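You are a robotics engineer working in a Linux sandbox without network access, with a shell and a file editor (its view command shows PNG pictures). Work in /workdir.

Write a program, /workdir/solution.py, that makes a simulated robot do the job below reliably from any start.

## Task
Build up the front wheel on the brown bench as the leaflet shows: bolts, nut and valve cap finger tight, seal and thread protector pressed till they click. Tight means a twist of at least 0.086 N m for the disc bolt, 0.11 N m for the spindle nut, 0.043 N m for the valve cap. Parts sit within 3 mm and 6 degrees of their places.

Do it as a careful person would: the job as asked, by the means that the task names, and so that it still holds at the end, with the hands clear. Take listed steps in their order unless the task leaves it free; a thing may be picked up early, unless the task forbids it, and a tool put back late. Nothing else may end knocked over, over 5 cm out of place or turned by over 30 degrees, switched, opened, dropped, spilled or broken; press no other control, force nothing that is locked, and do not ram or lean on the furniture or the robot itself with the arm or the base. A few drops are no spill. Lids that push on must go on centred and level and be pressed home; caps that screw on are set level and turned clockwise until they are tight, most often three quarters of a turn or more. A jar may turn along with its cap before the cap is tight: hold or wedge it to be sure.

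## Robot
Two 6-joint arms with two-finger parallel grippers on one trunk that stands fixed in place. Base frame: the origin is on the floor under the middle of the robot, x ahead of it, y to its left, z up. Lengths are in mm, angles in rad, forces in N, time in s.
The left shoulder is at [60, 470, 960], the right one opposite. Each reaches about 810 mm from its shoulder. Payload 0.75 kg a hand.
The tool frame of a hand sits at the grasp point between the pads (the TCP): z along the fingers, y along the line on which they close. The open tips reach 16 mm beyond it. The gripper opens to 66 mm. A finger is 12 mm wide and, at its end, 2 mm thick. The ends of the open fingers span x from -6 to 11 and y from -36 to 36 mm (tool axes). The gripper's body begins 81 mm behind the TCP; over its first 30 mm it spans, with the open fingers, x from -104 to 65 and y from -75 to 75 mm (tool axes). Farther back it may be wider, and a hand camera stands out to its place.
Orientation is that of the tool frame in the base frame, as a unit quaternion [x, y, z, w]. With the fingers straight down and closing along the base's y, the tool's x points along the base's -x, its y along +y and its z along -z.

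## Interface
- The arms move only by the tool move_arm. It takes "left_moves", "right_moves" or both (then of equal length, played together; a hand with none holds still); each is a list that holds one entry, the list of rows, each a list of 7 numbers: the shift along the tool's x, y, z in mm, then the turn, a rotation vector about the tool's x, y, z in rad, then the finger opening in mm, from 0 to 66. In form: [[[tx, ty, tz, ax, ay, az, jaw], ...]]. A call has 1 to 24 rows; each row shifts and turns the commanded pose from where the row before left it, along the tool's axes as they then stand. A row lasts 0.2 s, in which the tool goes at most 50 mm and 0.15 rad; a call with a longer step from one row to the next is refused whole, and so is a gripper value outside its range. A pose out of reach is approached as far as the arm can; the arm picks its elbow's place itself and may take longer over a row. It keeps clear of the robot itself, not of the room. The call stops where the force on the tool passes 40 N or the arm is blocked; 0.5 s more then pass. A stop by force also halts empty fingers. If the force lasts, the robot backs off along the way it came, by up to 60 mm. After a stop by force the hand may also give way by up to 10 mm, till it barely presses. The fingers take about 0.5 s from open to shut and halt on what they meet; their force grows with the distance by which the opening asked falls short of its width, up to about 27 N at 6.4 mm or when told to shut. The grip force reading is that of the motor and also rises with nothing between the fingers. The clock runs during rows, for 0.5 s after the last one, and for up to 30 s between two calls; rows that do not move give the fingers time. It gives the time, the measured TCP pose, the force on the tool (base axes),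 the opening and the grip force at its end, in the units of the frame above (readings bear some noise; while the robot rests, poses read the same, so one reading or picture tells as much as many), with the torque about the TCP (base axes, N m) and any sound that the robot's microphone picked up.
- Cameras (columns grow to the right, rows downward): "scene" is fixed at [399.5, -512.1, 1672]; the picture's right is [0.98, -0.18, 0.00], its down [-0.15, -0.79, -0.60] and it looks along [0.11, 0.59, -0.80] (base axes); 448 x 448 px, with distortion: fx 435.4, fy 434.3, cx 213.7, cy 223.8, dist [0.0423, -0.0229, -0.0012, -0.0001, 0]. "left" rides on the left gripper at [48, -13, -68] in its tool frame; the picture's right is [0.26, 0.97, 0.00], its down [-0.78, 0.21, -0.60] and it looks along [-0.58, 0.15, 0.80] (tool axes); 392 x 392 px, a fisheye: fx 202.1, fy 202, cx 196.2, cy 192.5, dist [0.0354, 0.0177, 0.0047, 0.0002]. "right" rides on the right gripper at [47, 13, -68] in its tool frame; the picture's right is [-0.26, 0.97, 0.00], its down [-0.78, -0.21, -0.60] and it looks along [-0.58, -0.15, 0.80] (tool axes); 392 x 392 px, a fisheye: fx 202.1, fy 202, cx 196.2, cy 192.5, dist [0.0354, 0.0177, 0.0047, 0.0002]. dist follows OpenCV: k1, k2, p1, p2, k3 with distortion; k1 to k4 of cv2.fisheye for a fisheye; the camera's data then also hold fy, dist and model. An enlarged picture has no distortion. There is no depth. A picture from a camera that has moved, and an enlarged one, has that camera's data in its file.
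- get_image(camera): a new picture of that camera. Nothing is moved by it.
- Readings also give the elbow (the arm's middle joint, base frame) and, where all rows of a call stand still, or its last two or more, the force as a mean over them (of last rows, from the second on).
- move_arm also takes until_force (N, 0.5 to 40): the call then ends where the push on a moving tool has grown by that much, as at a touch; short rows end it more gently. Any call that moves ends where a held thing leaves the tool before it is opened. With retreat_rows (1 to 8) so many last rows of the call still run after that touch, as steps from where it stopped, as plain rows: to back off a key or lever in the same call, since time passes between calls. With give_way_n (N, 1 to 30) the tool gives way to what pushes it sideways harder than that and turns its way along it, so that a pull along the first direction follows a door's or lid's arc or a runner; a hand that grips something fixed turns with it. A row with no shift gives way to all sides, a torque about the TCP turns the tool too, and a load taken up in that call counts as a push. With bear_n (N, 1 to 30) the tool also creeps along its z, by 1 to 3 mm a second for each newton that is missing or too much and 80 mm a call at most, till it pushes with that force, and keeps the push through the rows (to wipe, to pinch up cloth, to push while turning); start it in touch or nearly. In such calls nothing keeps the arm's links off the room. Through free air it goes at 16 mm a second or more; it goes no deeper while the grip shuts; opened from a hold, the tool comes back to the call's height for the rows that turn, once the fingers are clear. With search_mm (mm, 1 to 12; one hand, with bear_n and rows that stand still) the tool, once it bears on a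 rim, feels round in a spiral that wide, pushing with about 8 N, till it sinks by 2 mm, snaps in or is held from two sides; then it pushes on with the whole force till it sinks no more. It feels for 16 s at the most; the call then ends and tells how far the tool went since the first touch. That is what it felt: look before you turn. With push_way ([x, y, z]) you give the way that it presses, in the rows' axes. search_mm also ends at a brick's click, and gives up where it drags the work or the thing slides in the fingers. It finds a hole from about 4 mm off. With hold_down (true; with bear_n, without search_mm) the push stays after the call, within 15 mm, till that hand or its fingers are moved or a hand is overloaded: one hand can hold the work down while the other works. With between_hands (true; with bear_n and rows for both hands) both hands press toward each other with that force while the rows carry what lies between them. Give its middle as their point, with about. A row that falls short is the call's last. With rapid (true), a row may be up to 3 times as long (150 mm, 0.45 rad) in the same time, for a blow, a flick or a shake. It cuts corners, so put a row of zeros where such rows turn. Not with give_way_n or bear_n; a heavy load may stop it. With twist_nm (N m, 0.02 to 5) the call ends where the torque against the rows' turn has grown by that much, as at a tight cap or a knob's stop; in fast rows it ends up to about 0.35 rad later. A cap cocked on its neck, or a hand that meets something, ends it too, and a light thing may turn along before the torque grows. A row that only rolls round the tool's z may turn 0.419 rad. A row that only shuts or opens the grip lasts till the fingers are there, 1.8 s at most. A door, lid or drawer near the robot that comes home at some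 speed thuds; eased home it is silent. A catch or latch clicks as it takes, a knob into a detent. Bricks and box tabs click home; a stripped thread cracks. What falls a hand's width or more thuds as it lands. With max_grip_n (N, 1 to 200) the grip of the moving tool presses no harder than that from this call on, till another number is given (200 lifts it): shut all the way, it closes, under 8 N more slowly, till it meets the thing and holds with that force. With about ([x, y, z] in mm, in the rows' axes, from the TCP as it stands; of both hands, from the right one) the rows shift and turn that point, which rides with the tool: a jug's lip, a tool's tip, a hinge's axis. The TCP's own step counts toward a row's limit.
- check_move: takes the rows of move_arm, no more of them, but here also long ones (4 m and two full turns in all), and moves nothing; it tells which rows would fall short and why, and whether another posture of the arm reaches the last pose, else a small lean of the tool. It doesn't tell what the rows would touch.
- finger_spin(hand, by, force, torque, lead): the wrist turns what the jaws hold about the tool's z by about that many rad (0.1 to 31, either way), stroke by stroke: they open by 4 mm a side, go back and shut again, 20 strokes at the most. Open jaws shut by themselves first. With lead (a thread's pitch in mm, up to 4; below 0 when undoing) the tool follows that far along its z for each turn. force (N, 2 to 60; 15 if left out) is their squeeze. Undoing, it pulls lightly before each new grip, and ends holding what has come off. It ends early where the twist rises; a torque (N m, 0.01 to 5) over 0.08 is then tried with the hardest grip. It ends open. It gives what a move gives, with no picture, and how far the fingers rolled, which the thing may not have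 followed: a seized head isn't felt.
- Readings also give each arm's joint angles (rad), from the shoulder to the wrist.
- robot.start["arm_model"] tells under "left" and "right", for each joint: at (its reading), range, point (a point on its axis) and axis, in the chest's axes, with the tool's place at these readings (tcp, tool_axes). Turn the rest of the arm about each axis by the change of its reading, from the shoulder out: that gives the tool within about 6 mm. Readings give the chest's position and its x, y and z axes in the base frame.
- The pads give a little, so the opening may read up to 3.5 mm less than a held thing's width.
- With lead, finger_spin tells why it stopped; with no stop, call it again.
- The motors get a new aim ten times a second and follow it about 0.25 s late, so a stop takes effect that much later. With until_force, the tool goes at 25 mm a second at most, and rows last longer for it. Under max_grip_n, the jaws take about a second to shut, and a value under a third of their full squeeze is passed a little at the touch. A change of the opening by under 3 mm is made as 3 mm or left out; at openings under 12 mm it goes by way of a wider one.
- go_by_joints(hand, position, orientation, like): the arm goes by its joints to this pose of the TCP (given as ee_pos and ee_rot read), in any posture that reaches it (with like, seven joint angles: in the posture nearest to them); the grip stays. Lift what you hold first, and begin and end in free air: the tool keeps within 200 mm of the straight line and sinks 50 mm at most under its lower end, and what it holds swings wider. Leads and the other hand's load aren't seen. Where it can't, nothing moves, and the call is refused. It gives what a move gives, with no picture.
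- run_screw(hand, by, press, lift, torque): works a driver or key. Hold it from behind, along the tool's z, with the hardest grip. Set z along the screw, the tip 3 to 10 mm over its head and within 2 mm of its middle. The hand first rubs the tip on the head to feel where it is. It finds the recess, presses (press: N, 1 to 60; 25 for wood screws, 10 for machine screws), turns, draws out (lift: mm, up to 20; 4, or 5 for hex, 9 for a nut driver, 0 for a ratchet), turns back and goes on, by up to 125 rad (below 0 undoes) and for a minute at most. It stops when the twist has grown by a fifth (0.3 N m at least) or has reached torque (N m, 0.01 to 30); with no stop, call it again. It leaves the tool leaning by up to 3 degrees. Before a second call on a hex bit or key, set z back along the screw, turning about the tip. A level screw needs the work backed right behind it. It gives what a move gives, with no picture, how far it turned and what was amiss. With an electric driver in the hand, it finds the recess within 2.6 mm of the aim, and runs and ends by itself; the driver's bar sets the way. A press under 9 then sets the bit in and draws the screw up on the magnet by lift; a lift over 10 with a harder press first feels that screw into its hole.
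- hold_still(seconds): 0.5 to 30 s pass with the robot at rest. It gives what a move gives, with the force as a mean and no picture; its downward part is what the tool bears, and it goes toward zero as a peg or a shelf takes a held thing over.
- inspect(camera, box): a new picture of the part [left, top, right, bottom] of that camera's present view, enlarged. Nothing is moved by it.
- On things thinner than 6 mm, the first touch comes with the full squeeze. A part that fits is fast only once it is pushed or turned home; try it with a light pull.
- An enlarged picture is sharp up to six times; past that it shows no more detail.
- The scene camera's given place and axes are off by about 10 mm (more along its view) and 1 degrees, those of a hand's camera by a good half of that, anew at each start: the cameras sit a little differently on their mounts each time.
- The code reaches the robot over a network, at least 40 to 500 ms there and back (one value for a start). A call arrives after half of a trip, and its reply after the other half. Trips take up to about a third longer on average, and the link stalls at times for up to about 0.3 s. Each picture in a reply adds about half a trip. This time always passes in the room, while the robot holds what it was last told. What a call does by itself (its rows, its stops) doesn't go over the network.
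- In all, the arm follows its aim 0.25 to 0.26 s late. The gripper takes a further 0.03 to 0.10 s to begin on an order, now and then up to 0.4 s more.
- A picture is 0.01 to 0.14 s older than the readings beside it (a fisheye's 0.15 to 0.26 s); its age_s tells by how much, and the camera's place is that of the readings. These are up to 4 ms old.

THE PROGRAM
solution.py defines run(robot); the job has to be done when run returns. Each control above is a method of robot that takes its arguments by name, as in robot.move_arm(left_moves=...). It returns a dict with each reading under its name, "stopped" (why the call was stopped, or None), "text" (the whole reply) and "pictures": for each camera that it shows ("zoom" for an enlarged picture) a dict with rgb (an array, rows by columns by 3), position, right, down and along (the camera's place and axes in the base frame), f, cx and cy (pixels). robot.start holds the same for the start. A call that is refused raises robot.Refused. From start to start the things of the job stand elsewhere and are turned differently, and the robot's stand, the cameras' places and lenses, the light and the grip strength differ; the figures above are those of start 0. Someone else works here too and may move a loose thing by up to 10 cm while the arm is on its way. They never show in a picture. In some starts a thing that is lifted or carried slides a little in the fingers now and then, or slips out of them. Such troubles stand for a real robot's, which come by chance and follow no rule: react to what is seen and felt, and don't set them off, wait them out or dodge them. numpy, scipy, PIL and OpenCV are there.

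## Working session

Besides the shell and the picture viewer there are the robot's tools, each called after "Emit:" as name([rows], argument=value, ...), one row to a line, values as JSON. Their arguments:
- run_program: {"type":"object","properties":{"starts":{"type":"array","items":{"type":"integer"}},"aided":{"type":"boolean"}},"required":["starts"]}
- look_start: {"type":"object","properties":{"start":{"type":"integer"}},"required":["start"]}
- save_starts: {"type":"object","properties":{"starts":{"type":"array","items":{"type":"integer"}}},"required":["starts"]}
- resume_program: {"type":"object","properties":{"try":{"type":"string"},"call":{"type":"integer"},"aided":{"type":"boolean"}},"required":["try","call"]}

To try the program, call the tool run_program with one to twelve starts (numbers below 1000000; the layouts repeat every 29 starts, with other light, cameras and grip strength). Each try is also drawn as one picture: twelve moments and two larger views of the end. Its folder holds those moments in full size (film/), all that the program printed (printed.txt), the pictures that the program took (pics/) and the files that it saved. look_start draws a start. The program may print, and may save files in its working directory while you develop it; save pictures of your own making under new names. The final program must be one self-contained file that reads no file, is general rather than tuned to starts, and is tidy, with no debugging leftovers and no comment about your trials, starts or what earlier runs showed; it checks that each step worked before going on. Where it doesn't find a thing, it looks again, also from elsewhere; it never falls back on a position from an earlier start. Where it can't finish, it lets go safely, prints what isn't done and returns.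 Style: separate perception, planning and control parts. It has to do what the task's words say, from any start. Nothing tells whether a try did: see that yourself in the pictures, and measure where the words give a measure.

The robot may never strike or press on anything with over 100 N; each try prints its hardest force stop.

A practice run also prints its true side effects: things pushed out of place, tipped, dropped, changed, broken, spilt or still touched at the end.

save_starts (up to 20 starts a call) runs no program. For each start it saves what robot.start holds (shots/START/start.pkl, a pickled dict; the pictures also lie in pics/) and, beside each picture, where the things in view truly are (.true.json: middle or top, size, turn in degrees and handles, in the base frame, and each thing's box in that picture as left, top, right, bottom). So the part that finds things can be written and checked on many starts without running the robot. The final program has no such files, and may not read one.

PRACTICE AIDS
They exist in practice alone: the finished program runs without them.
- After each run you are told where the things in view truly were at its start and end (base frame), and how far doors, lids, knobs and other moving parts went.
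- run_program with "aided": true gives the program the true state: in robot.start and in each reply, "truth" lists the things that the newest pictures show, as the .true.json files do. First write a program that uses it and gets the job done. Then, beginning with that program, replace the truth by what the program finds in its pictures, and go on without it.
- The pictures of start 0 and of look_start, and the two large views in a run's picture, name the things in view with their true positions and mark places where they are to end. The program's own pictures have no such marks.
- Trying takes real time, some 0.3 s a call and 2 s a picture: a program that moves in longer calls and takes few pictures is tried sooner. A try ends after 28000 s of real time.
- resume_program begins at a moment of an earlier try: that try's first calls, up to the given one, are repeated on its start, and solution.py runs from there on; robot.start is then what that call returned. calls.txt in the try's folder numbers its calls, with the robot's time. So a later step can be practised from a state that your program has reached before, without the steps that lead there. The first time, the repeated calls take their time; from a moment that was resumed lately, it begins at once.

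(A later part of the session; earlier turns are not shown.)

Emit:
run_program(starts=[58,68,61,75,60,71,74,62,59,66,79,67], aided=true)

```text
start 58: the program ran to its end; ended at 591 s after 395 calls; force stops 4, the hardest at 40 N; side effects: none; picture: runs/063_start58/film.png
truly, at the start (base frame, mm): long distance tube middle [605.0, -216.0, 770.0], turned 5.0 degrees; ball bearing middle [557.0, -161.0, 746.0], turned -123.0 degrees; brake disc middle [609.0, 601.0, 758.0], turned -96.0 degrees; short collar middle [415.0, -240.0, 751.0], turned -30.0 degrees; spindle washer middle [407.0, -109.0, 755.0], turned -89.0 degrees; dust seal middle [467.0, -157.0, 744.0], turned 0.0 degrees; disc bolt middle [477.0, -286.0, 758.0], turned -83.0 degrees; disc bolt middle [516.0, -282.0, 758.0], turned -83.0 degrees; disc bolt middle [556.0, -277.0, 758.0], turned -83.0 degrees; disc bolt middle [596.0, -273.0, 758.0], turned -83.0 degrees; spindle nut middle [413.0, -48.0, 745.0], turned -99.0 degrees; thread protector middle [409.0, 464.0, 748.0], turned -111.0 degrees; valve cap middle [412.0, -11.0, 748.0], turned -55.0 degrees; washer peg middle [407.0, -109.0, 749.0], turned -89.0 degrees; bolt block middle [536.0, -280.0, 750.0], turned -83.0 degrees; red lead middle [479.0, -450.0, 743.0]
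truly, at the end (base frame, mm): long distance tube middle [605.0, -216.0, 770.0], turned 5.0 degrees; ball bearing middle [557.0, -161.0, 746.0], turned -123.0 degrees; brake disc middle [674.0, 614.0, 758.0], turned -136.0 degrees; short collar middle [415.0, -240.0, 751.0], turned -30.0 degrees; spindle washer middle [407.0, -109.0, 755.0], turned -89.0 degrees; dust seal middle [467.0, -157.0, 744.0], turned 0.0 degrees; disc bolt middle [477.0, -286.0, 758.0], turned -83.0 degrees; disc bolt middle [516.0, -282.0, 758.0], turned -83.0 degrees; disc bolt middle [556.0, -277.0, 758.0], turned -83.0 degrees; disc bolt middle [596.0, -273.0, 758.0], turned -83.0 degrees; spindle nut middle [413.0, -48.0, 745.0], turned -99.0 degrees; thread protector middle [409.0, 464.0, 748.0], turned -111.0 degrees; valve cap middle [412.0, -11.0, 748.0], turned -55.0 degrees; disc rest middle [636.0, 629.0, 748.0], turned -12.0 degrees; red lead middle [479.0, -450.0, 743.0]; green lead middle [479.0, -549.0, 743.0]
1@87 [111 172s] TROUBLE something holds the brake disc down @bring<fit
[147 233s] DROP 330 24.60 None
[147 233s] TROUBLE the brake disc isn't in the fingers @check_grip<carry<dropping<set_down
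[194 298s] TROUBLE the brake disc isn't in the fingers @check_grip<take<bring<fit
[242 367s] TROUBLE the brake disc isn't in the fingers @check_grip<take<bring<fit
[296 449s] DROP 120 22.50 stopped in row 6 (left hand): 
[296 449s] TROUBLE the brake disc isn't in the fingers @check_grip<carry<dropping<set_down
[345 516s] TROUBLE the brake disc isn't in the fingers @check_grip<take<bring<fit
[395 590s] TROUBLE the brake disc isn't in the fingers @check_grip<carry<dropping<set_down
disc the brake disc isn't in the fingers 590

start 68: the program ran to its end; ended at 469 s after 371 calls; force stops 6, the hardest at 40 N; side effects: none; picture: runs/063_start68/film.png
truly, at the start (base frame, mm): long distance tube middle [427.0, -271.0, 770.0], turned -150.0 degrees; ball bearing middle [528.0, -158.0, 746.0], turned -92.0 degrees; brake disc middle [630.0, 640.0, 758.0], turned -108.0 degrees; short collar middle [387.0, -192.0, 751.0], turned -40.0 degrees; spindle washer middle [409.0, -78.0, 755.0], turned -83.0 degrees; dust seal middle [438.0, -167.0, 744.0], turned -95.0 degrees; disc bolt middle [467.0, -252.0, 749.0], turned 4.0 degrees; disc bolt middle [533.0, -245.0, 758.0], turned -83.0 degrees; disc bolt middle [573.0, -240.0, 758.0], turned -83.0 degrees; disc bolt middle [613.0, -236.0, 758.0], turned -83.0 degrees; spindle nut middle [423.0, 73.0, 745.0], turned -73.0 degrees; thread protector middle [496.0, 443.0, 748.0], turned -130.0 degrees; valve cap middle [538.0, -110.0, 748.0], turned -124.0 degrees; washer peg middle [409.0, -78.0, 749.0], turned -83.0 degrees; bolt block middle [553.0, -243.0, 750.0], turned -83.0 degrees
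truly, at the end (base frame, mm): long distance tube middle [427.0, -271.0, 770.0], turned -150.0 degrees; ball bearing middle [528.0, -158.0, 746.0], turned -92.0 degrees; brake disc middle [681.0, 338.0, 853.0], turned -167.0 degrees; short collar middle [387.0, -192.0, 751.0], turned -40.0 degrees; spindle washer middle [409.0, -78.0, 755.0], turned -83.0 degrees; dust seal middle [438.0, -167.0, 744.0], turned -95.0 degrees; disc bolt middle [467.0, -252.0, 749.0], turned 4.0 degrees; disc bolt middle [533.0, -245.0, 758.0], turned -83.0 degrees; disc bolt middle [613.0, -236.0, 758.0], turned -83.0 degrees; spindle nut middle [423.0, 73.0, 745.0], turned -73.0 degrees; thread protector middle [496.0, 443.0, 748.0], turned -130.0 degrees; valve cap middle [538.0, -110.0, 748.0], turned -124.0 degrees; bench wheel middle [705.0, 180.0, 826.0], turned -90.0 degrees; red lead middle [479.0, -450.0, 743.0]; green lead middle [479.0, -549.0, 743.0]; leaflet middle [943.0, 154.0, 1033.0], turned -91.0 degrees
1@87 [107 146s] TROUBLE something holds the brake disc down @bring<fit
[145 198s] TROUBLE something holds the brake disc down @bring<fit
[181 248s] TROUBLE something holds the brake disc down @bring<fit
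[226 307s] DROP 230 24.50 None
[226 307s] TROUBLE the brake disc isn't in the fingers @check_grip<carry<dropping<set_down
[279 366s] TROUBLE something holds the brake disc down @bring<fit
[332 422s] DROP 60 20.10 stopped in row 4 (left hand): 
[332 422s] TROUBLE the brake disc isn't in the fingers @check_grip<carry<dropping<set_down
[371 468s] TROUBLE something holds the brake disc down @bring<fit
disc something holds the brake disc down 468

start 61: the program ran to its end; ended at 380 s after 261 calls; force stops 0; side effects: fw tip on the floor; picture: runs/063_start61/film.png
truly, at the start (base frame, mm): long distance tube middle [343.0, -255.0, 770.0], turned 37.0 degrees; ball bearing middle [487.0, -191.0, 746.0], turned 165.0 degrees; brake disc middle [475.0, 580.0, 758.0], turned -66.0 degrees; short collar middle [386.0, -321.0, 751.0], turned -171.0 degrees; spindle washer middle [364.0, -169.0, 755.0], turned -88.0 degrees; dust seal middle [412.0, -244.0, 744.0], turned -97.0 degrees; disc bolt middle [478.0, -266.0, 758.0], turned -104.0 degrees; disc bolt middle [517.0, -276.0, 758.0], turned -104.0 degrees; disc bolt middle [555.0, -285.0, 758.0], turned -104.0 degrees; disc bolt middle [594.0, -295.0, 758.0], turned -104.0 degrees; spindle nut middle [425.0, -161.0, 745.0], turned -76.0 degrees; thread protector middle [423.0, 396.0, 748.0], turned -90.0 degrees; valve cap middle [354.0, 13.0, 748.0], turned -96.0 degrees; washer peg middle [364.0, -169.0, 749.0], turned -88.0 degrees
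truly, at the end (base frame, mm): long distance tube middle [343.0, -255.0, 770.0], turned 37.0 degrees; ball bearing middle [487.0, -191.0, 746.0], turned 165.0 degrees; brake disc middle [655.0, 131.0, 867.0], turned 0.0 degrees; short collar middle [386.0, -321.0, 751.0], turned -171.0 degrees; spindle washer middle [364.0, -169.0, 755.0], turned -88.0 degrees; dust seal middle [412.0, -244.0, 744.0], turned -97.0 degrees; disc bolt middle [478.0, -266.0, 758.0], turned -104.0 degrees; disc bolt middle [517.0, -276.0, 758.0], turned -104.0 degrees; disc bolt middle [555.0, -285.0, 758.0], turned -104.0 degrees; disc bolt middle [594.0, -295.0, 758.0], turned -104.0 degrees; spindle nut middle [425.0, -161.0, 745.0], turned -76.0 degrees; thread protector middle [-15.0, -256.0, 8.0], turned 74.0 degrees; valve cap middle [354.0, 13.0, 748.0], turned -96.0 degrees; bench wheel middle [655.0, 130.0, 826.0], turned -90.0 degrees; red lead middle [429.0, -500.0, 743.0]; leaflet middle [896.0, 94.0, 1033.0], turned -90.0 degrees
1@90 [107 177s] DROP 390 24.60 None
[107 177s] TROUBLE the brake disc isn't in the fingers @check_grip<carry<dropping<set_down
[152 247s] DROP 170 23.70 None
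[152 247s] TROUBLE the brake disc isn't in the fingers @check_grip<carry<dropping<set_down
disc ok 379

start 75: the program ran to its end; ended at 642 s after 395 calls; force stops 6, the hardest at 40 N; side effects: fw disc was dropped, not set down; picture: runs/063_start75/film.png
truly, at the start (base frame, mm): long distance tube middle [694.0, -184.0, 770.0], turned -13.0 degrees; ball bearing middle [390.0, -155.0, 746.0], turned -80.0 degrees; brake disc middle [521.0, 679.0, 758.0], turned -94.0 degrees; short collar middle [385.0, 64.0, 751.0], turned -88.0 degrees; spindle washer middle [504.0, -131.0, 755.0], turned -83.0 degrees; dust seal middle [449.0, -144.0, 744.0], turned -89.0 degrees; disc bolt middle [416.0, -213.0, 749.0], turned -142.0 degrees; disc bolt middle [513.0, -211.0, 758.0], turned -84.0 degrees; disc bolt middle [553.0, -207.0, 758.0], turned -84.0 degrees; disc bolt middle [593.0, -203.0, 758.0], turned -84.0 degrees; spindle nut middle [537.0, -73.0, 745.0], turned -60.0 degrees; thread protector middle [478.0, 493.0, 748.0], turned -92.0 degrees; valve cap middle [412.0, 138.0, 748.0], turned -83.0 degrees; washer peg middle [504.0, -131.0, 749.0], turned -83.0 degrees; bolt block middle [533.0, -209.0, 750.0], turned -84.0 degrees; red lead middle [479.0, -400.0, 743.0]
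truly, at the end (base frame, mm): long distance tube middle [694.0, -184.0, 770.0], turned -13.0 degrees; ball bearing middle [390.0, -155.0, 746.0], turned -80.0 degrees; brake disc middle [646.0, 554.0, 807.0], turned 159.0 degrees; short collar middle [385.0, 64.0, 751.0], turned -88.0 degrees; spindle washer middle [504.0, -131.0, 755.0], turned -83.0 degrees; dust seal middle [449.0, -144.0, 744.0], turned -89.0 degrees; disc bolt middle [416.0, -213.0, 749.0], turned -142.0 degrees; disc bolt middle [513.0, -211.0, 758.0], turned -84.0 degrees; disc bolt middle [553.0, -207.0, 758.0], turned -84.0 degrees; disc bolt middle [593.0, -203.0, 758.0], turned -84.0 degrees; spindle nut middle [537.0, -73.0, 745.0], turned -60.0 degrees; thread protector middle [478.0, 493.0, 748.0], turned -92.0 degrees; valve cap middle [412.0, 138.0, 748.0], turned -83.0 degrees; disc rest middle [524.0, 693.0, 748.0], turned 0.0 degrees; green lead middle [479.0, -499.0, 743.0]; red lead middle [479.0, -400.0, 743.0]
1@91 [108 179s] DROP 280 24.60 None
[108 179s] TROUBLE the brake disc isn't in the fingers @check_grip<carry<dropping<set_down
[148 242s] DROP 90 0.00 stopped in row 23 (left hand):
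[148 242s] TROUBLE the brake disc isn't in the fingers @check_grip<carry<dropping<set_down
[245 416s] TROUBLE the brake disc isn't in the fingers @check_grip<carry<dropping<set_down
[283 471s] TROUBLE something holds the brake disc down @bring<fit
[320 527s] TROUBLE something holds the brake disc down @bring<fit
[356 583s] TROUBLE something holds the brake disc down @bring<fit
[395 642s] TROUBLE something holds the brake disc down @bring<fit
disc something holds the brake disc down 642

start 60: the program ran to its end; ended at 497 s after 275 calls; force stops 7, the hardest at 40 N; side effects: none; picture: runs/063_start60/film.png
truly, at the start (base frame, mm): long distance tube middle [300.0, -192.0, 770.0], turned 108.0 degrees; ball bearing middle [597.0, -174.0, 746.0], turned 109.0 degrees; brake disc middle [554.0, 683.0, 758.0], turned -77.0 degrees; short collar middle [284.0, -24.0, 751.0], turned 137.0 degrees; spindle washer middle [339.0, -70.0, 755.0], turned -85.0 degrees; dust seal middle [325.0, -130.0, 744.0], turned -17.0 degrees; disc bolt middle [357.0, -196.0, 758.0], turned -105.0 degrees; disc bolt middle [396.0, -206.0, 758.0], turned -105.0 degrees; disc bolt middle [435.0, -217.0, 758.0], turned -105.0 degrees; disc bolt middle [473.0, -227.0, 758.0], turned -105.0 degrees; spindle nut middle [455.0, -94.0, 745.0], turned -76.0 degrees; thread protector middle [450.0, 516.0, 748.0], turned -118.0 degrees; valve cap middle [321.0, 26.0, 748.0], turned -86.0 degrees; washer peg middle [339.0, -70.0, 749.0], turned -85.0 degrees; bolt block middle [415.0, -211.0, 750.0], turned -105.0 degrees; red lead middle [379.0, -400.0, 743.0]
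truly, at the end (base frame, mm): long distance tube middle [300.0, -192.0, 770.0], turned 108.0 degrees; ball bearing middle [597.0, -174.0, 746.0], turned 109.0 degrees; brake disc middle [605.0, 229.0, 867.0], turned -90.0 degrees; short collar middle [284.0, -24.0, 751.0], turned 137.0 degrees; spindle washer middle [339.0, -70.0, 755.0], turned -85.0 degrees; dust seal middle [325.0, -130.0, 744.0], turned -17.0 degrees; disc bolt middle [357.0, -196.0, 758.0], turned -105.0 degrees; disc bolt middle [396.0, -206.0, 758.0], turned -105.0 degrees; disc bolt middle [435.0, -217.0, 758.0], turned -105.0 degrees; disc bolt middle [473.0, -227.0, 758.0], turned -105.0 degrees; spindle nut middle [455.0, -94.0, 745.0], turned -76.0 degrees; thread protector middle [450.0, 516.0, 748.0], turned -118.0 degrees; valve cap middle [321.0, 26.0, 748.0], turned -86.0 degrees; bench wheel middle [605.0, 230.0, 826.0], turned -90.0 degrees; leaflet middle [847.0, 272.0, 1033.0], turned -91.0 degrees; green lead middle [379.0, -499.0, 743.0]
1@93 [111 231s] DROP 360 24.10 None
[111 231s] TROUBLE the brake disc isn't in the fingers @check_grip<carry<dropping<set_down
[166 330s] DROP 140 23.50 None
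[166 330s] TROUBLE the brake disc isn't in the fingers @check_grip<carry<dropping<set_down
disc ok 496

start 71: the program ran to its end; ended at 319 s after 227 calls; force stops 0; side effects: none; picture: runs/063_start71/film.png
truly, at the start (base frame, mm): long distance tube middle [671.0, -289.0, 770.0], turned -98.0 degrees; ball bearing middle [509.0, -223.0, 746.0], turned -101.0 degrees; brake disc middle [489.0, 551.0, 758.0], turned -94.0 degrees; short collar middle [292.0, 63.0, 751.0], turned 150.0 degrees; spindle washer middle [320.0, -164.0, 755.0], turned -84.0 degrees; dust seal middle [411.0, -198.0, 744.0], turned -78.0 degrees; disc bolt middle [378.0, -288.0, 758.0], turned -101.0 degrees; disc bolt middle [417.0, -295.0, 758.0], turned -101.0 degrees; disc bolt middle [457.0, -303.0, 758.0], turned -101.0 degrees; disc bolt middle [496.0, -310.0, 758.0], turned -101.0 degrees; spindle nut middle [353.0, 7.0, 745.0], turned -100.0 degrees; thread protector middle [335.0, 426.0, 748.0], turned -63.0 degrees; valve cap middle [302.0, 5.0, 748.0], turned -100.0 degrees; washer peg middle [320.0, -164.0, 749.0], turned -84.0 degrees; bolt block middle [437.0, -299.0, 750.0], turned -101.0 degrees; bench wheel middle [605.0, 130.0, 826.0], turned -90.0 degrees
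truly, at the end (base frame, mm): ball bearing middle [509.0, -223.0, 746.0], turned -101.0 degrees; brake disc middle [605.0, 130.0, 867.0], turned -1.0 degrees; short collar middle [292.0, 63.0, 751.0], turned 150.0 degrees; spindle washer middle [320.0, -164.0, 755.0], turned -84.0 degrees; dust seal middle [411.0, -198.0, 744.0], turned -78.0 degrees; disc bolt middle [378.0, -288.0, 758.0], turned -101.0 degrees; disc bolt middle [417.0, -295.0, 758.0], turned -101.0 degrees; disc bolt middle [457.0, -303.0, 758.0], turned -101.0 degrees; disc bolt middle [496.0, -310.0, 758.0], turned -101.0 degrees; spindle nut middle [353.0, 7.0, 745.0], turned -100.0 degrees; thread protector middle [335.0, 426.0, 748.0], turned -63.0 degrees; valve cap middle [302.0, 5.0, 748.0], turned -100.0 degrees; bench wheel middle [605.0, 130.0, 826.0], turned -90.0 degrees; leaflet middle [845.0, 110.0, 1033.0], turned -91.0 degrees; red lead middle [379.0, -500.0, 743.0]; red plug middle [476.0, -478.0, 746.0], turned -90.0 degrees
1@93 [113 173s] DROP 300 0.00 stopped in row 1 (left hand): 
[113 173s] TROUBLE the brake disc isn't in the fingers @check_grip<carry<dropping<set_down
[155 239s] DROP 70 0.00 stopped in row 19 (left hand):
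[155 239s] TROUBLE the brake disc isn't in the fingers @check_grip<carry<dropping<set_down
disc ok 319

start 74: the program ran to its end; ended at 416 s after 296 calls; force stops 0; side effects: none; picture: runs/063_start74/film.png
truly, at the start (base frame, mm): long distance tube middle [357.0, -305.0, 770.0], turned -42.0 degrees; ball bearing middle [636.0, -236.0, 746.0], turned -22.0 degrees; brake disc middle [529.0, 618.0, 758.0], turned -87.0 degrees; short collar middle [519.0, -193.0, 751.0], turned 180.0 degrees; spindle washer middle [356.0, -64.0, 755.0], turned -99.0 degrees; dust seal middle [365.0, -162.0, 744.0], turned 140.0 degrees; disc bolt middle [461.0, -211.0, 749.0], turned -44.0 degrees; disc bolt middle [448.0, -252.0, 758.0], turned -90.0 degrees; disc bolt middle [488.0, -252.0, 758.0], turned -90.0 degrees; disc bolt middle [528.0, -252.0, 758.0], turned -90.0 degrees; spindle nut middle [512.0, -101.0, 745.0], turned -72.0 degrees; thread protector middle [370.0, 378.0, 748.0], turned -102.0 degrees; valve cap middle [434.0, -105.0, 748.0], turned -120.0 degrees; washer peg middle [356.0, -64.0, 749.0], turned -99.0 degrees; bolt block middle [468.0, -252.0, 750.0], turned -90.0 degrees; red lead middle [429.0, -450.0, 743.0]
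truly, at the end (base frame, mm): long distance tube middle [357.0, -305.0, 770.0], turned -42.0 degrees; ball bearing middle [636.0, -236.0, 746.0], turned -22.0 degrees; brake disc middle [656.0, 179.0, 867.0], turned 180.0 degrees; short collar middle [519.0, -193.0, 751.0], turned 180.0 degrees; spindle washer middle [356.0, -64.0, 755.0], turned -99.0 degrees; dust seal middle [365.0, -162.0, 744.0], turned 140.0 degrees; disc bolt middle [461.0, -211.0, 749.0], turned -44.0 degrees; disc bolt middle [448.0, -252.0, 758.0], turned -90.0 degrees; disc bolt middle [488.0, -252.0, 758.0], turned -90.0 degrees; disc bolt middle [528.0, -252.0, 758.0], turned -90.0 degrees; spindle nut middle [512.0, -101.0, 745.0], turned -72.0 degrees; thread protector middle [370.0, 378.0, 748.0], turned -102.0 degrees; valve cap middle [434.0, -105.0, 748.0], turned -120.0 degrees; bench wheel middle [655.0, 180.0, 826.0], turned -90.0 degrees; leaflet middle [896.0, 173.0, 1033.0], turned -90.0 degrees; red lead middle [429.0, -450.0, 743.0]
1@89 [106 175s] DROP 250 24.60 None
[106 175s] TROUBLE the brake disc isn't in the fingers @check_grip<carry<dropping<set_down
[145 237s] DROP 110 24.20 None
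[145 237s] TROUBLE the brake disc isn't in the fingers @check_grip<carry<dropping<set_down
disc ok 416

start 62: the program ran to its end; ended at 352 s after 241 calls; force stops 0; side effects: none; picture: runs/063_start62/film.png
truly, at the start (base frame, mm): long distance tube middle [625.0, -74.0, 770.0], turned -89.0 degrees; ball bearing middle [501.0, -77.0, 746.0], turned 172.0 degrees; brake disc middle [444.0, 702.0, 758.0], turned -96.0 degrees; short collar middle [354.0, -145.0, 751.0], turned 23.0 degrees; spindle washer middle [433.0, -16.0, 755.0], turned -102.0 degrees; dust seal middle [406.0, -90.0, 744.0], turned -54.0 degrees; disc bolt middle [400.0, -150.0, 758.0], turned -90.0 degrees; disc bolt middle [440.0, -150.0, 758.0], turned -90.0 degrees; disc bolt middle [480.0, -150.0, 758.0], turned -90.0 degrees; disc bolt middle [520.0, -150.0, 758.0], turned -90.0 degrees; spindle nut middle [498.0, 15.0, 745.0], turned -80.0 degrees; thread protector middle [376.0, 518.0, 748.0], turned -105.0 degrees; valve cap middle [359.0, 165.0, 748.0], turned -78.0 degrees; bolt block middle [460.0, -150.0, 750.0], turned -90.0 degrees; washer peg middle [433.0, -16.0, 749.0], turned -102.0 degrees; red lead middle [429.0, -350.0, 743.0]
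truly, at the end (base frame, mm): long distance tube middle [625.0, -74.0, 770.0], turned -89.0 degrees; ball bearing middle [501.0, -77.0, 746.0], turned 172.0 degrees; brake disc middle [655.0, 280.0, 867.0], turned 179.0 degrees; short collar middle [354.0, -145.0, 751.0], turned 23.0 degrees; spindle washer middle [433.0, -16.0, 755.0], turned -102.0 degrees; dust seal middle [406.0, -90.0, 744.0], turned -54.0 degrees; disc bolt middle [400.0, -150.0, 758.0], turned -90.0 degrees; disc bolt middle [440.0, -150.0, 758.0], turned -90.0 degrees; disc bolt middle [480.0, -150.0, 758.0], turned -90.0 degrees; disc bolt middle [520.0, -150.0, 758.0], turned -90.0 degrees; spindle nut middle [498.0, 15.0, 745.0], turned -80.0 degrees; thread protector middle [376.0, 518.0, 748.0], turned -105.0 degrees; valve cap middle [359.0, 165.0, 748.0], turned -78.0 degrees; bench wheel middle [655.0, 280.0, 826.0], turned -90.0 degrees; leaflet middle [897.0, 264.0, 1033.0], turned -89.0 degrees; green lead middle [429.0, -449.0, 743.0]
1@90 [106 173s] DROP 420 24.40 None
[106 173s] TROUBLE the brake disc isn't in the fingers @check_grip<carry<dropping<set_down
[142 232s] DROP 200 0.00 stopped in row 17 (left hand):
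[142 232s] TROUBLE the brake disc isn't in the fingers @check_grip<carry<dropping<set_down
disc ok 351

start 59: the program ran to its end; ended at 758 s after 510 calls; force stops 1, the hardest at 40 N; side effects: none; picture: runs/063_start59/film.png
truly, at the start (base frame, mm): long distance tube middle [582.0, -201.0, 770.0], turned 144.0 degrees; ball bearing middle [393.0, -163.0, 746.0], turned 161.0 degrees; brake disc middle [430.0, 626.0, 758.0], turned -67.0 degrees; short collar middle [232.0, -97.0, 751.0], turned 157.0 degrees; spindle washer middle [280.0, -110.0, 755.0], turned -90.0 degrees; dust seal middle [318.0, -162.0, 744.0], turned -88.0 degrees; disc bolt middle [296.0, -239.0, 758.0], turned -111.0 degrees; disc bolt middle [333.0, -253.0, 758.0], turned -111.0 degrees; disc bolt middle [370.0, -268.0, 758.0], turned -111.0 degrees; disc bolt middle [408.0, -282.0, 758.0], turned -111.0 degrees; spindle nut middle [300.0, 87.0, 745.0], turned -90.0 degrees; thread protector middle [270.0, 391.0, 748.0], turned -120.0 degrees; valve cap middle [260.0, 23.0, 748.0], turned -65.0 degrees; bolt block middle [352.0, -261.0, 750.0], turned -111.0 degrees; washer peg middle [280.0, -110.0, 749.0], turned -90.0 degrees; red plug middle [426.0, -428.0, 746.0], turned -90.0 degrees
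truly, at the end (base frame, mm): long distance tube middle [582.0, -201.0, 770.0], turned 144.0 degrees; ball bearing middle [393.0, -163.0, 746.0], turned 161.0 degrees; brake disc middle [556.0, 180.0, 867.0], turned 90.0 degrees; short collar middle [232.0, -97.0, 751.0], turned 157.0 degrees; spindle washer middle [280.0, -110.0, 755.0], turned -90.0 degrees; dust seal middle [318.0, -162.0, 744.0], turned -88.0 degrees; disc bolt middle [296.0, -239.0, 758.0], turned -111.0 degrees; disc bolt middle [333.0, -253.0, 758.0], turned -111.0 degrees; disc bolt middle [370.0, -268.0, 758.0], turned -111.0 degrees; disc bolt middle [408.0, -282.0, 758.0], turned -111.0 degrees; spindle nut middle [555.0, 180.0, 892.0], turned -61.0 degrees; thread protector middle [270.0, 391.0, 748.0], turned -120.0 degrees; valve cap middle [260.0, 23.0, 748.0], turned -65.0 degrees; bench wheel middle [555.0, 180.0, 826.0], turned -90.0 degrees; leaflet middle [797.0, 179.0, 1033.0], turned -90.0 degrees; red lead middle [329.0, -450.0, 743.0]
1@95 [112 180s] DROP 320 23.50 None
[112 180s] TROUBLE the brake disc isn't in the fingers @check_grip<carry<dropping<set_down
disc ok 353
nut ok

start 66: the program ran to its end; ended at 613 s after 361 calls; force stops 0; side effects: none; picture: runs/063_start66/film.png
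truly, at the start (base frame, mm): long distance tube middle [300.0, -269.0, 770.0], turned 74.0 degrees; ball bearing middle [439.0, -153.0, 746.0], turned 160.0 degrees; brake disc middle [373.0, 676.0, 758.0], turned -84.0 degrees; short collar middle [355.0, -80.0, 751.0], turned 10.0 degrees; spindle washer middle [302.0, -63.0, 755.0], turned -100.0 degrees; dust seal middle [308.0, -161.0, 744.0], turned -71.0 degrees; disc bolt middle [287.0, -224.0, 758.0], turned -89.0 degrees; disc bolt middle [327.0, -224.0, 758.0], turned -89.0 degrees; disc bolt middle [367.0, -223.0, 758.0], turned -89.0 degrees; disc bolt middle [407.0, -222.0, 758.0], turned -89.0 degrees; spindle nut middle [360.0, -39.0, 745.0], turned -104.0 degrees; thread protector middle [256.0, 509.0, 748.0], turned -107.0 degrees; valve cap middle [245.0, 95.0, 748.0], turned -94.0 degrees; washer peg middle [302.0, -63.0, 749.0], turned -100.0 degrees; bolt block middle [347.0, -223.0, 750.0], turned -89.0 degrees; bench wheel middle [555.0, 230.0, 826.0], turned -90.0 degrees
truly, at the end (base frame, mm): long distance tube middle [300.0, -269.0, 770.0], turned 74.0 degrees; ball bearing middle [439.0, -153.0, 746.0], turned 160.0 degrees; brake disc middle [555.0, 230.0, 867.0], turned 180.0 degrees; short collar middle [355.0, -80.0, 751.0], turned 10.0 degrees; spindle washer middle [302.0, -63.0, 755.0], turned -100.0 degrees; dust seal middle [308.0, -161.0, 744.0], turned -71.0 degrees; disc bolt middle [287.0, -224.0, 758.0], turned -89.0 degrees; disc bolt middle [327.0, -224.0, 758.0], turned -89.0 degrees; disc bolt middle [367.0, -223.0, 758.0], turned -89.0 degrees; disc bolt middle [407.0, -222.0, 758.0], turned -89.0 degrees; spindle nut middle [555.0, 230.0, 892.0], turned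 -176.0 degrees; thread protector middle [256.0, 509.0, 748.0], turned -107.0 degrees; valve cap middle [245.0, 95.0, 748.0], turned -94.0 degrees; bench wheel middle [555.0, 230.0, 826.0], turned -90.0 degrees; leaflet middle [794.0, 230.0, 1033.0], turned -90.0 degrees; green lead middle [329.0, -499.0, 743.0]
1@94 [111 190s] DROP 270 24.20 None
[111 190s] TROUBLE the brake disc isn't in the fingers @check_grip<carry<dropping<set_down
disc ok 296
nut ok

start 79: the program ran to its end; ended at 675 s after 437 calls; force stops 0; side effects: none; picture: runs/063_start79/film.png
truly, at the start (base frame, mm): long distance tube middle [636.0, -79.0, 770.0], turned 55.0 degrees; ball bearing middle [484.0, -66.0, 746.0], turned -126.0 degrees; brake disc middle [479.0, 718.0, 758.0], turned -71.0 degrees; short collar middle [311.0, -153.0, 751.0], turned -22.0 degrees; spindle washer middle [362.0, -11.0, 755.0], turned -92.0 degrees; dust seal middle [277.0, -44.0, 744.0], turned -57.0 degrees; disc bolt middle [370.0, -164.0, 758.0], turned -77.0 degrees; disc bolt middle [409.0, -155.0, 758.0], turned -77.0 degrees; disc bolt middle [448.0, -146.0, 758.0], turned -77.0 degrees; disc bolt middle [487.0, -137.0, 758.0], turned -77.0 degrees; spindle nut middle [323.0, 162.0, 745.0], turned -109.0 degrees; thread protector middle [255.0, 531.0, 748.0], turned -92.0 degrees; valve cap middle [262.0, 108.0, 748.0], turned -102.0 degrees; bolt block middle [429.0, -151.0, 750.0], turned -77.0 degrees; red plug middle [426.0, -328.0, 746.0], turned -90.0 degrees; red lead middle [329.0, -350.0, 743.0]
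truly, at the end (base frame, mm): long distance tube middle [636.0, -79.0, 770.0], turned 55.0 degrees; ball bearing middle [484.0, -66.0, 746.0], turned -126.0 degrees; brake disc middle [556.0, 280.0, 867.0], turned -180.0 degrees; short collar middle [311.0, -153.0, 751.0], turned -22.0 degrees; spindle washer middle [362.0, -11.0, 755.0], turned -92.0 degrees; dust seal middle [277.0, -44.0, 744.0], turned -57.0 degrees; disc bolt middle [370.0, -164.0, 758.0], turned -77.0 degrees; disc bolt middle [409.0, -155.0, 758.0], turned -77.0 degrees; disc bolt middle [448.0, -146.0, 758.0], turned -77.0 degrees; disc bolt middle [487.0, -137.0, 758.0], turned -77.0 degrees; spindle nut middle [555.0, 280.0, 892.0], turned -171.0 degrees; thread protector middle [255.0, 531.0, 748.0], turned -92.0 degrees; valve cap middle [262.0, 108.0, 748.0], turned -102.0 degrees; bench wheel middle [555.0, 280.0, 826.0], turned -90.0 degrees; leaflet middle [794.0, 280.0, 1033.0], turned -90.0 degrees; green lead middle [329.0, -449.0, 743.0]
1@88 [105 163s] DROP 190 24.20 None
[105 163s] TROUBLE the brake disc isn't in the fingers @check_grip<carry<dropping<set_down
disc ok 327
nut ok

start 67: the program ran to its end; ended at 125 s after 79 calls; force stops 0; side effects: none; picture: runs/063_start67/film.png
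truly, at the start (base frame, mm): long distance tube middle [574.0, -144.0, 770.0], turned -12.0 degrees; ball bearing middle [516.0, -49.0, 746.0], turned -40.0 degrees; brake disc middle [486.0, 771.0, 758.0], turned -107.0 degrees; short collar middle [557.0, -104.0, 751.0], turned -161.0 degrees; spindle washer middle [414.0, -20.0, 755.0], turned -63.0 degrees; dust seal middle [312.0, -1.0, 744.0], turned -100.0 degrees; disc bolt middle [321.0, -87.0, 758.0], turned -106.0 degrees; disc bolt middle [360.0, -98.0, 758.0], turned -106.0 degrees; disc bolt middle [398.0, -109.0, 758.0], turned -106.0 degrees; disc bolt middle [437.0, -120.0, 758.0], turned -106.0 degrees; spindle nut middle [369.0, 206.0, 745.0], turned -85.0 degrees; valve cap middle [295.0, 195.0, 748.0], turned -93.0 degrees; bolt block middle [379.0, -103.0, 750.0], turned -106.0 degrees; washer peg middle [414.0, -20.0, 749.0], turned -63.0 degrees; red lead middle [379.0, -300.0, 743.0]; red plug middle [476.0, -278.0, 746.0], turned -90.0 degrees
truly, at the end (base frame, mm): long distance tube middle [574.0, -144.0, 770.0], turned -12.0 degrees; ball bearing middle [516.0, -49.0, 746.0], turned -40.0 degrees; brake disc middle [486.0, 771.0, 758.0], turned -107.0 degrees; short collar middle [557.0, -104.0, 751.0], turned -161.0 degrees; spindle washer middle [414.0, -20.0, 755.0], turned -63.0 degrees; dust seal middle [312.0, -1.0, 744.0], turned -100.0 degrees; disc bolt middle [321.0, -87.0, 758.0], turned -106.0 degrees; disc bolt middle [360.0, -98.0, 758.0], turned -106.0 degrees; disc bolt middle [398.0, -109.0, 758.0], turned -106.0 degrees; disc bolt middle [437.0, -120.0, 758.0], turned -106.0 degrees; spindle nut middle [369.0, 206.0, 745.0], turned -85.0 degrees; valve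 cap middle [295.0, 195.0, 748.0], turned -93.0 degrees; bench wheel middle [605.0, 330.0, 826.0], turned -90.0 degrees; washer peg middle [414.0, -20.0, 749.0], turned -63.0 degrees; bolt block middle [379.0, -103.0, 750.0], turned -106.0 degrees; disc rest middle [486.0, 771.0, 748.0], turned -17.0 degrees
[79 125s] calibrate:83 < get_bearings:27 < run:6 Trouble("the right camera can't make out the hub")
```

```bash
cd /workdir; ls; ls dev; ls tries 2>/dev/null | tail -30; wc -l src/*.py
```

```text
dev
mont.py
pics
runs
shots
solution.py
src
src_060
src_062
start0
__pycache__
build.py
cal.pkl
cal1.py
cal2.py
cal3.py
cal4.py
cal5.py
cal_0.pkl
cal_8.pkl
core.py
cramp.py
det1.py
det2.py
det3.py
disc1.py
disc10.py
disc9.py
disclog.py
dry.py
ed.py
exp008.py
exp027.py
exp028.py
exp030.py
exp_drop.py
exp_lie.py
fall1.py
fing1.py
fing2.py
fing3.py
fit0.py
geo0.py
geo1.py
geo2.py
geo3.py
hand1.py
hand2.py
hand3.py
held.py
held1.py
held2.py
hs.py
hub1.py
hub2.py
kin1.py
lag1.py
lag2.py
lag3.py
lag4.py
lag5.py
lag6.py
lib0.py
lie1.py
lie2.py
lie3.py
main.py
maxtrouble
meas1.py
mock.py
mv.py
nutlog.py
plan1.py
plan2.py
plan3.py
plan4.py
rig.py
sd.sh
show.py
shp.py
st.py
st1.py
st2.py
sup1.py
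tint1.py
tmax
upto
yaws.py
   165 src/a_geometry.py
    21 src/b_parts.py
   313 src/c_vision.py
   149 src/c_wshapes.py
   123 src/d_calib.py
   349 src/e_sight.py
   629 src/f_plan.py
   224 src/g_arm.py
   186 src/h_handling.py
   287 src/i_shop.py
   433 src/j_steps.py
    51 src/k_main.py
  2930 total
```

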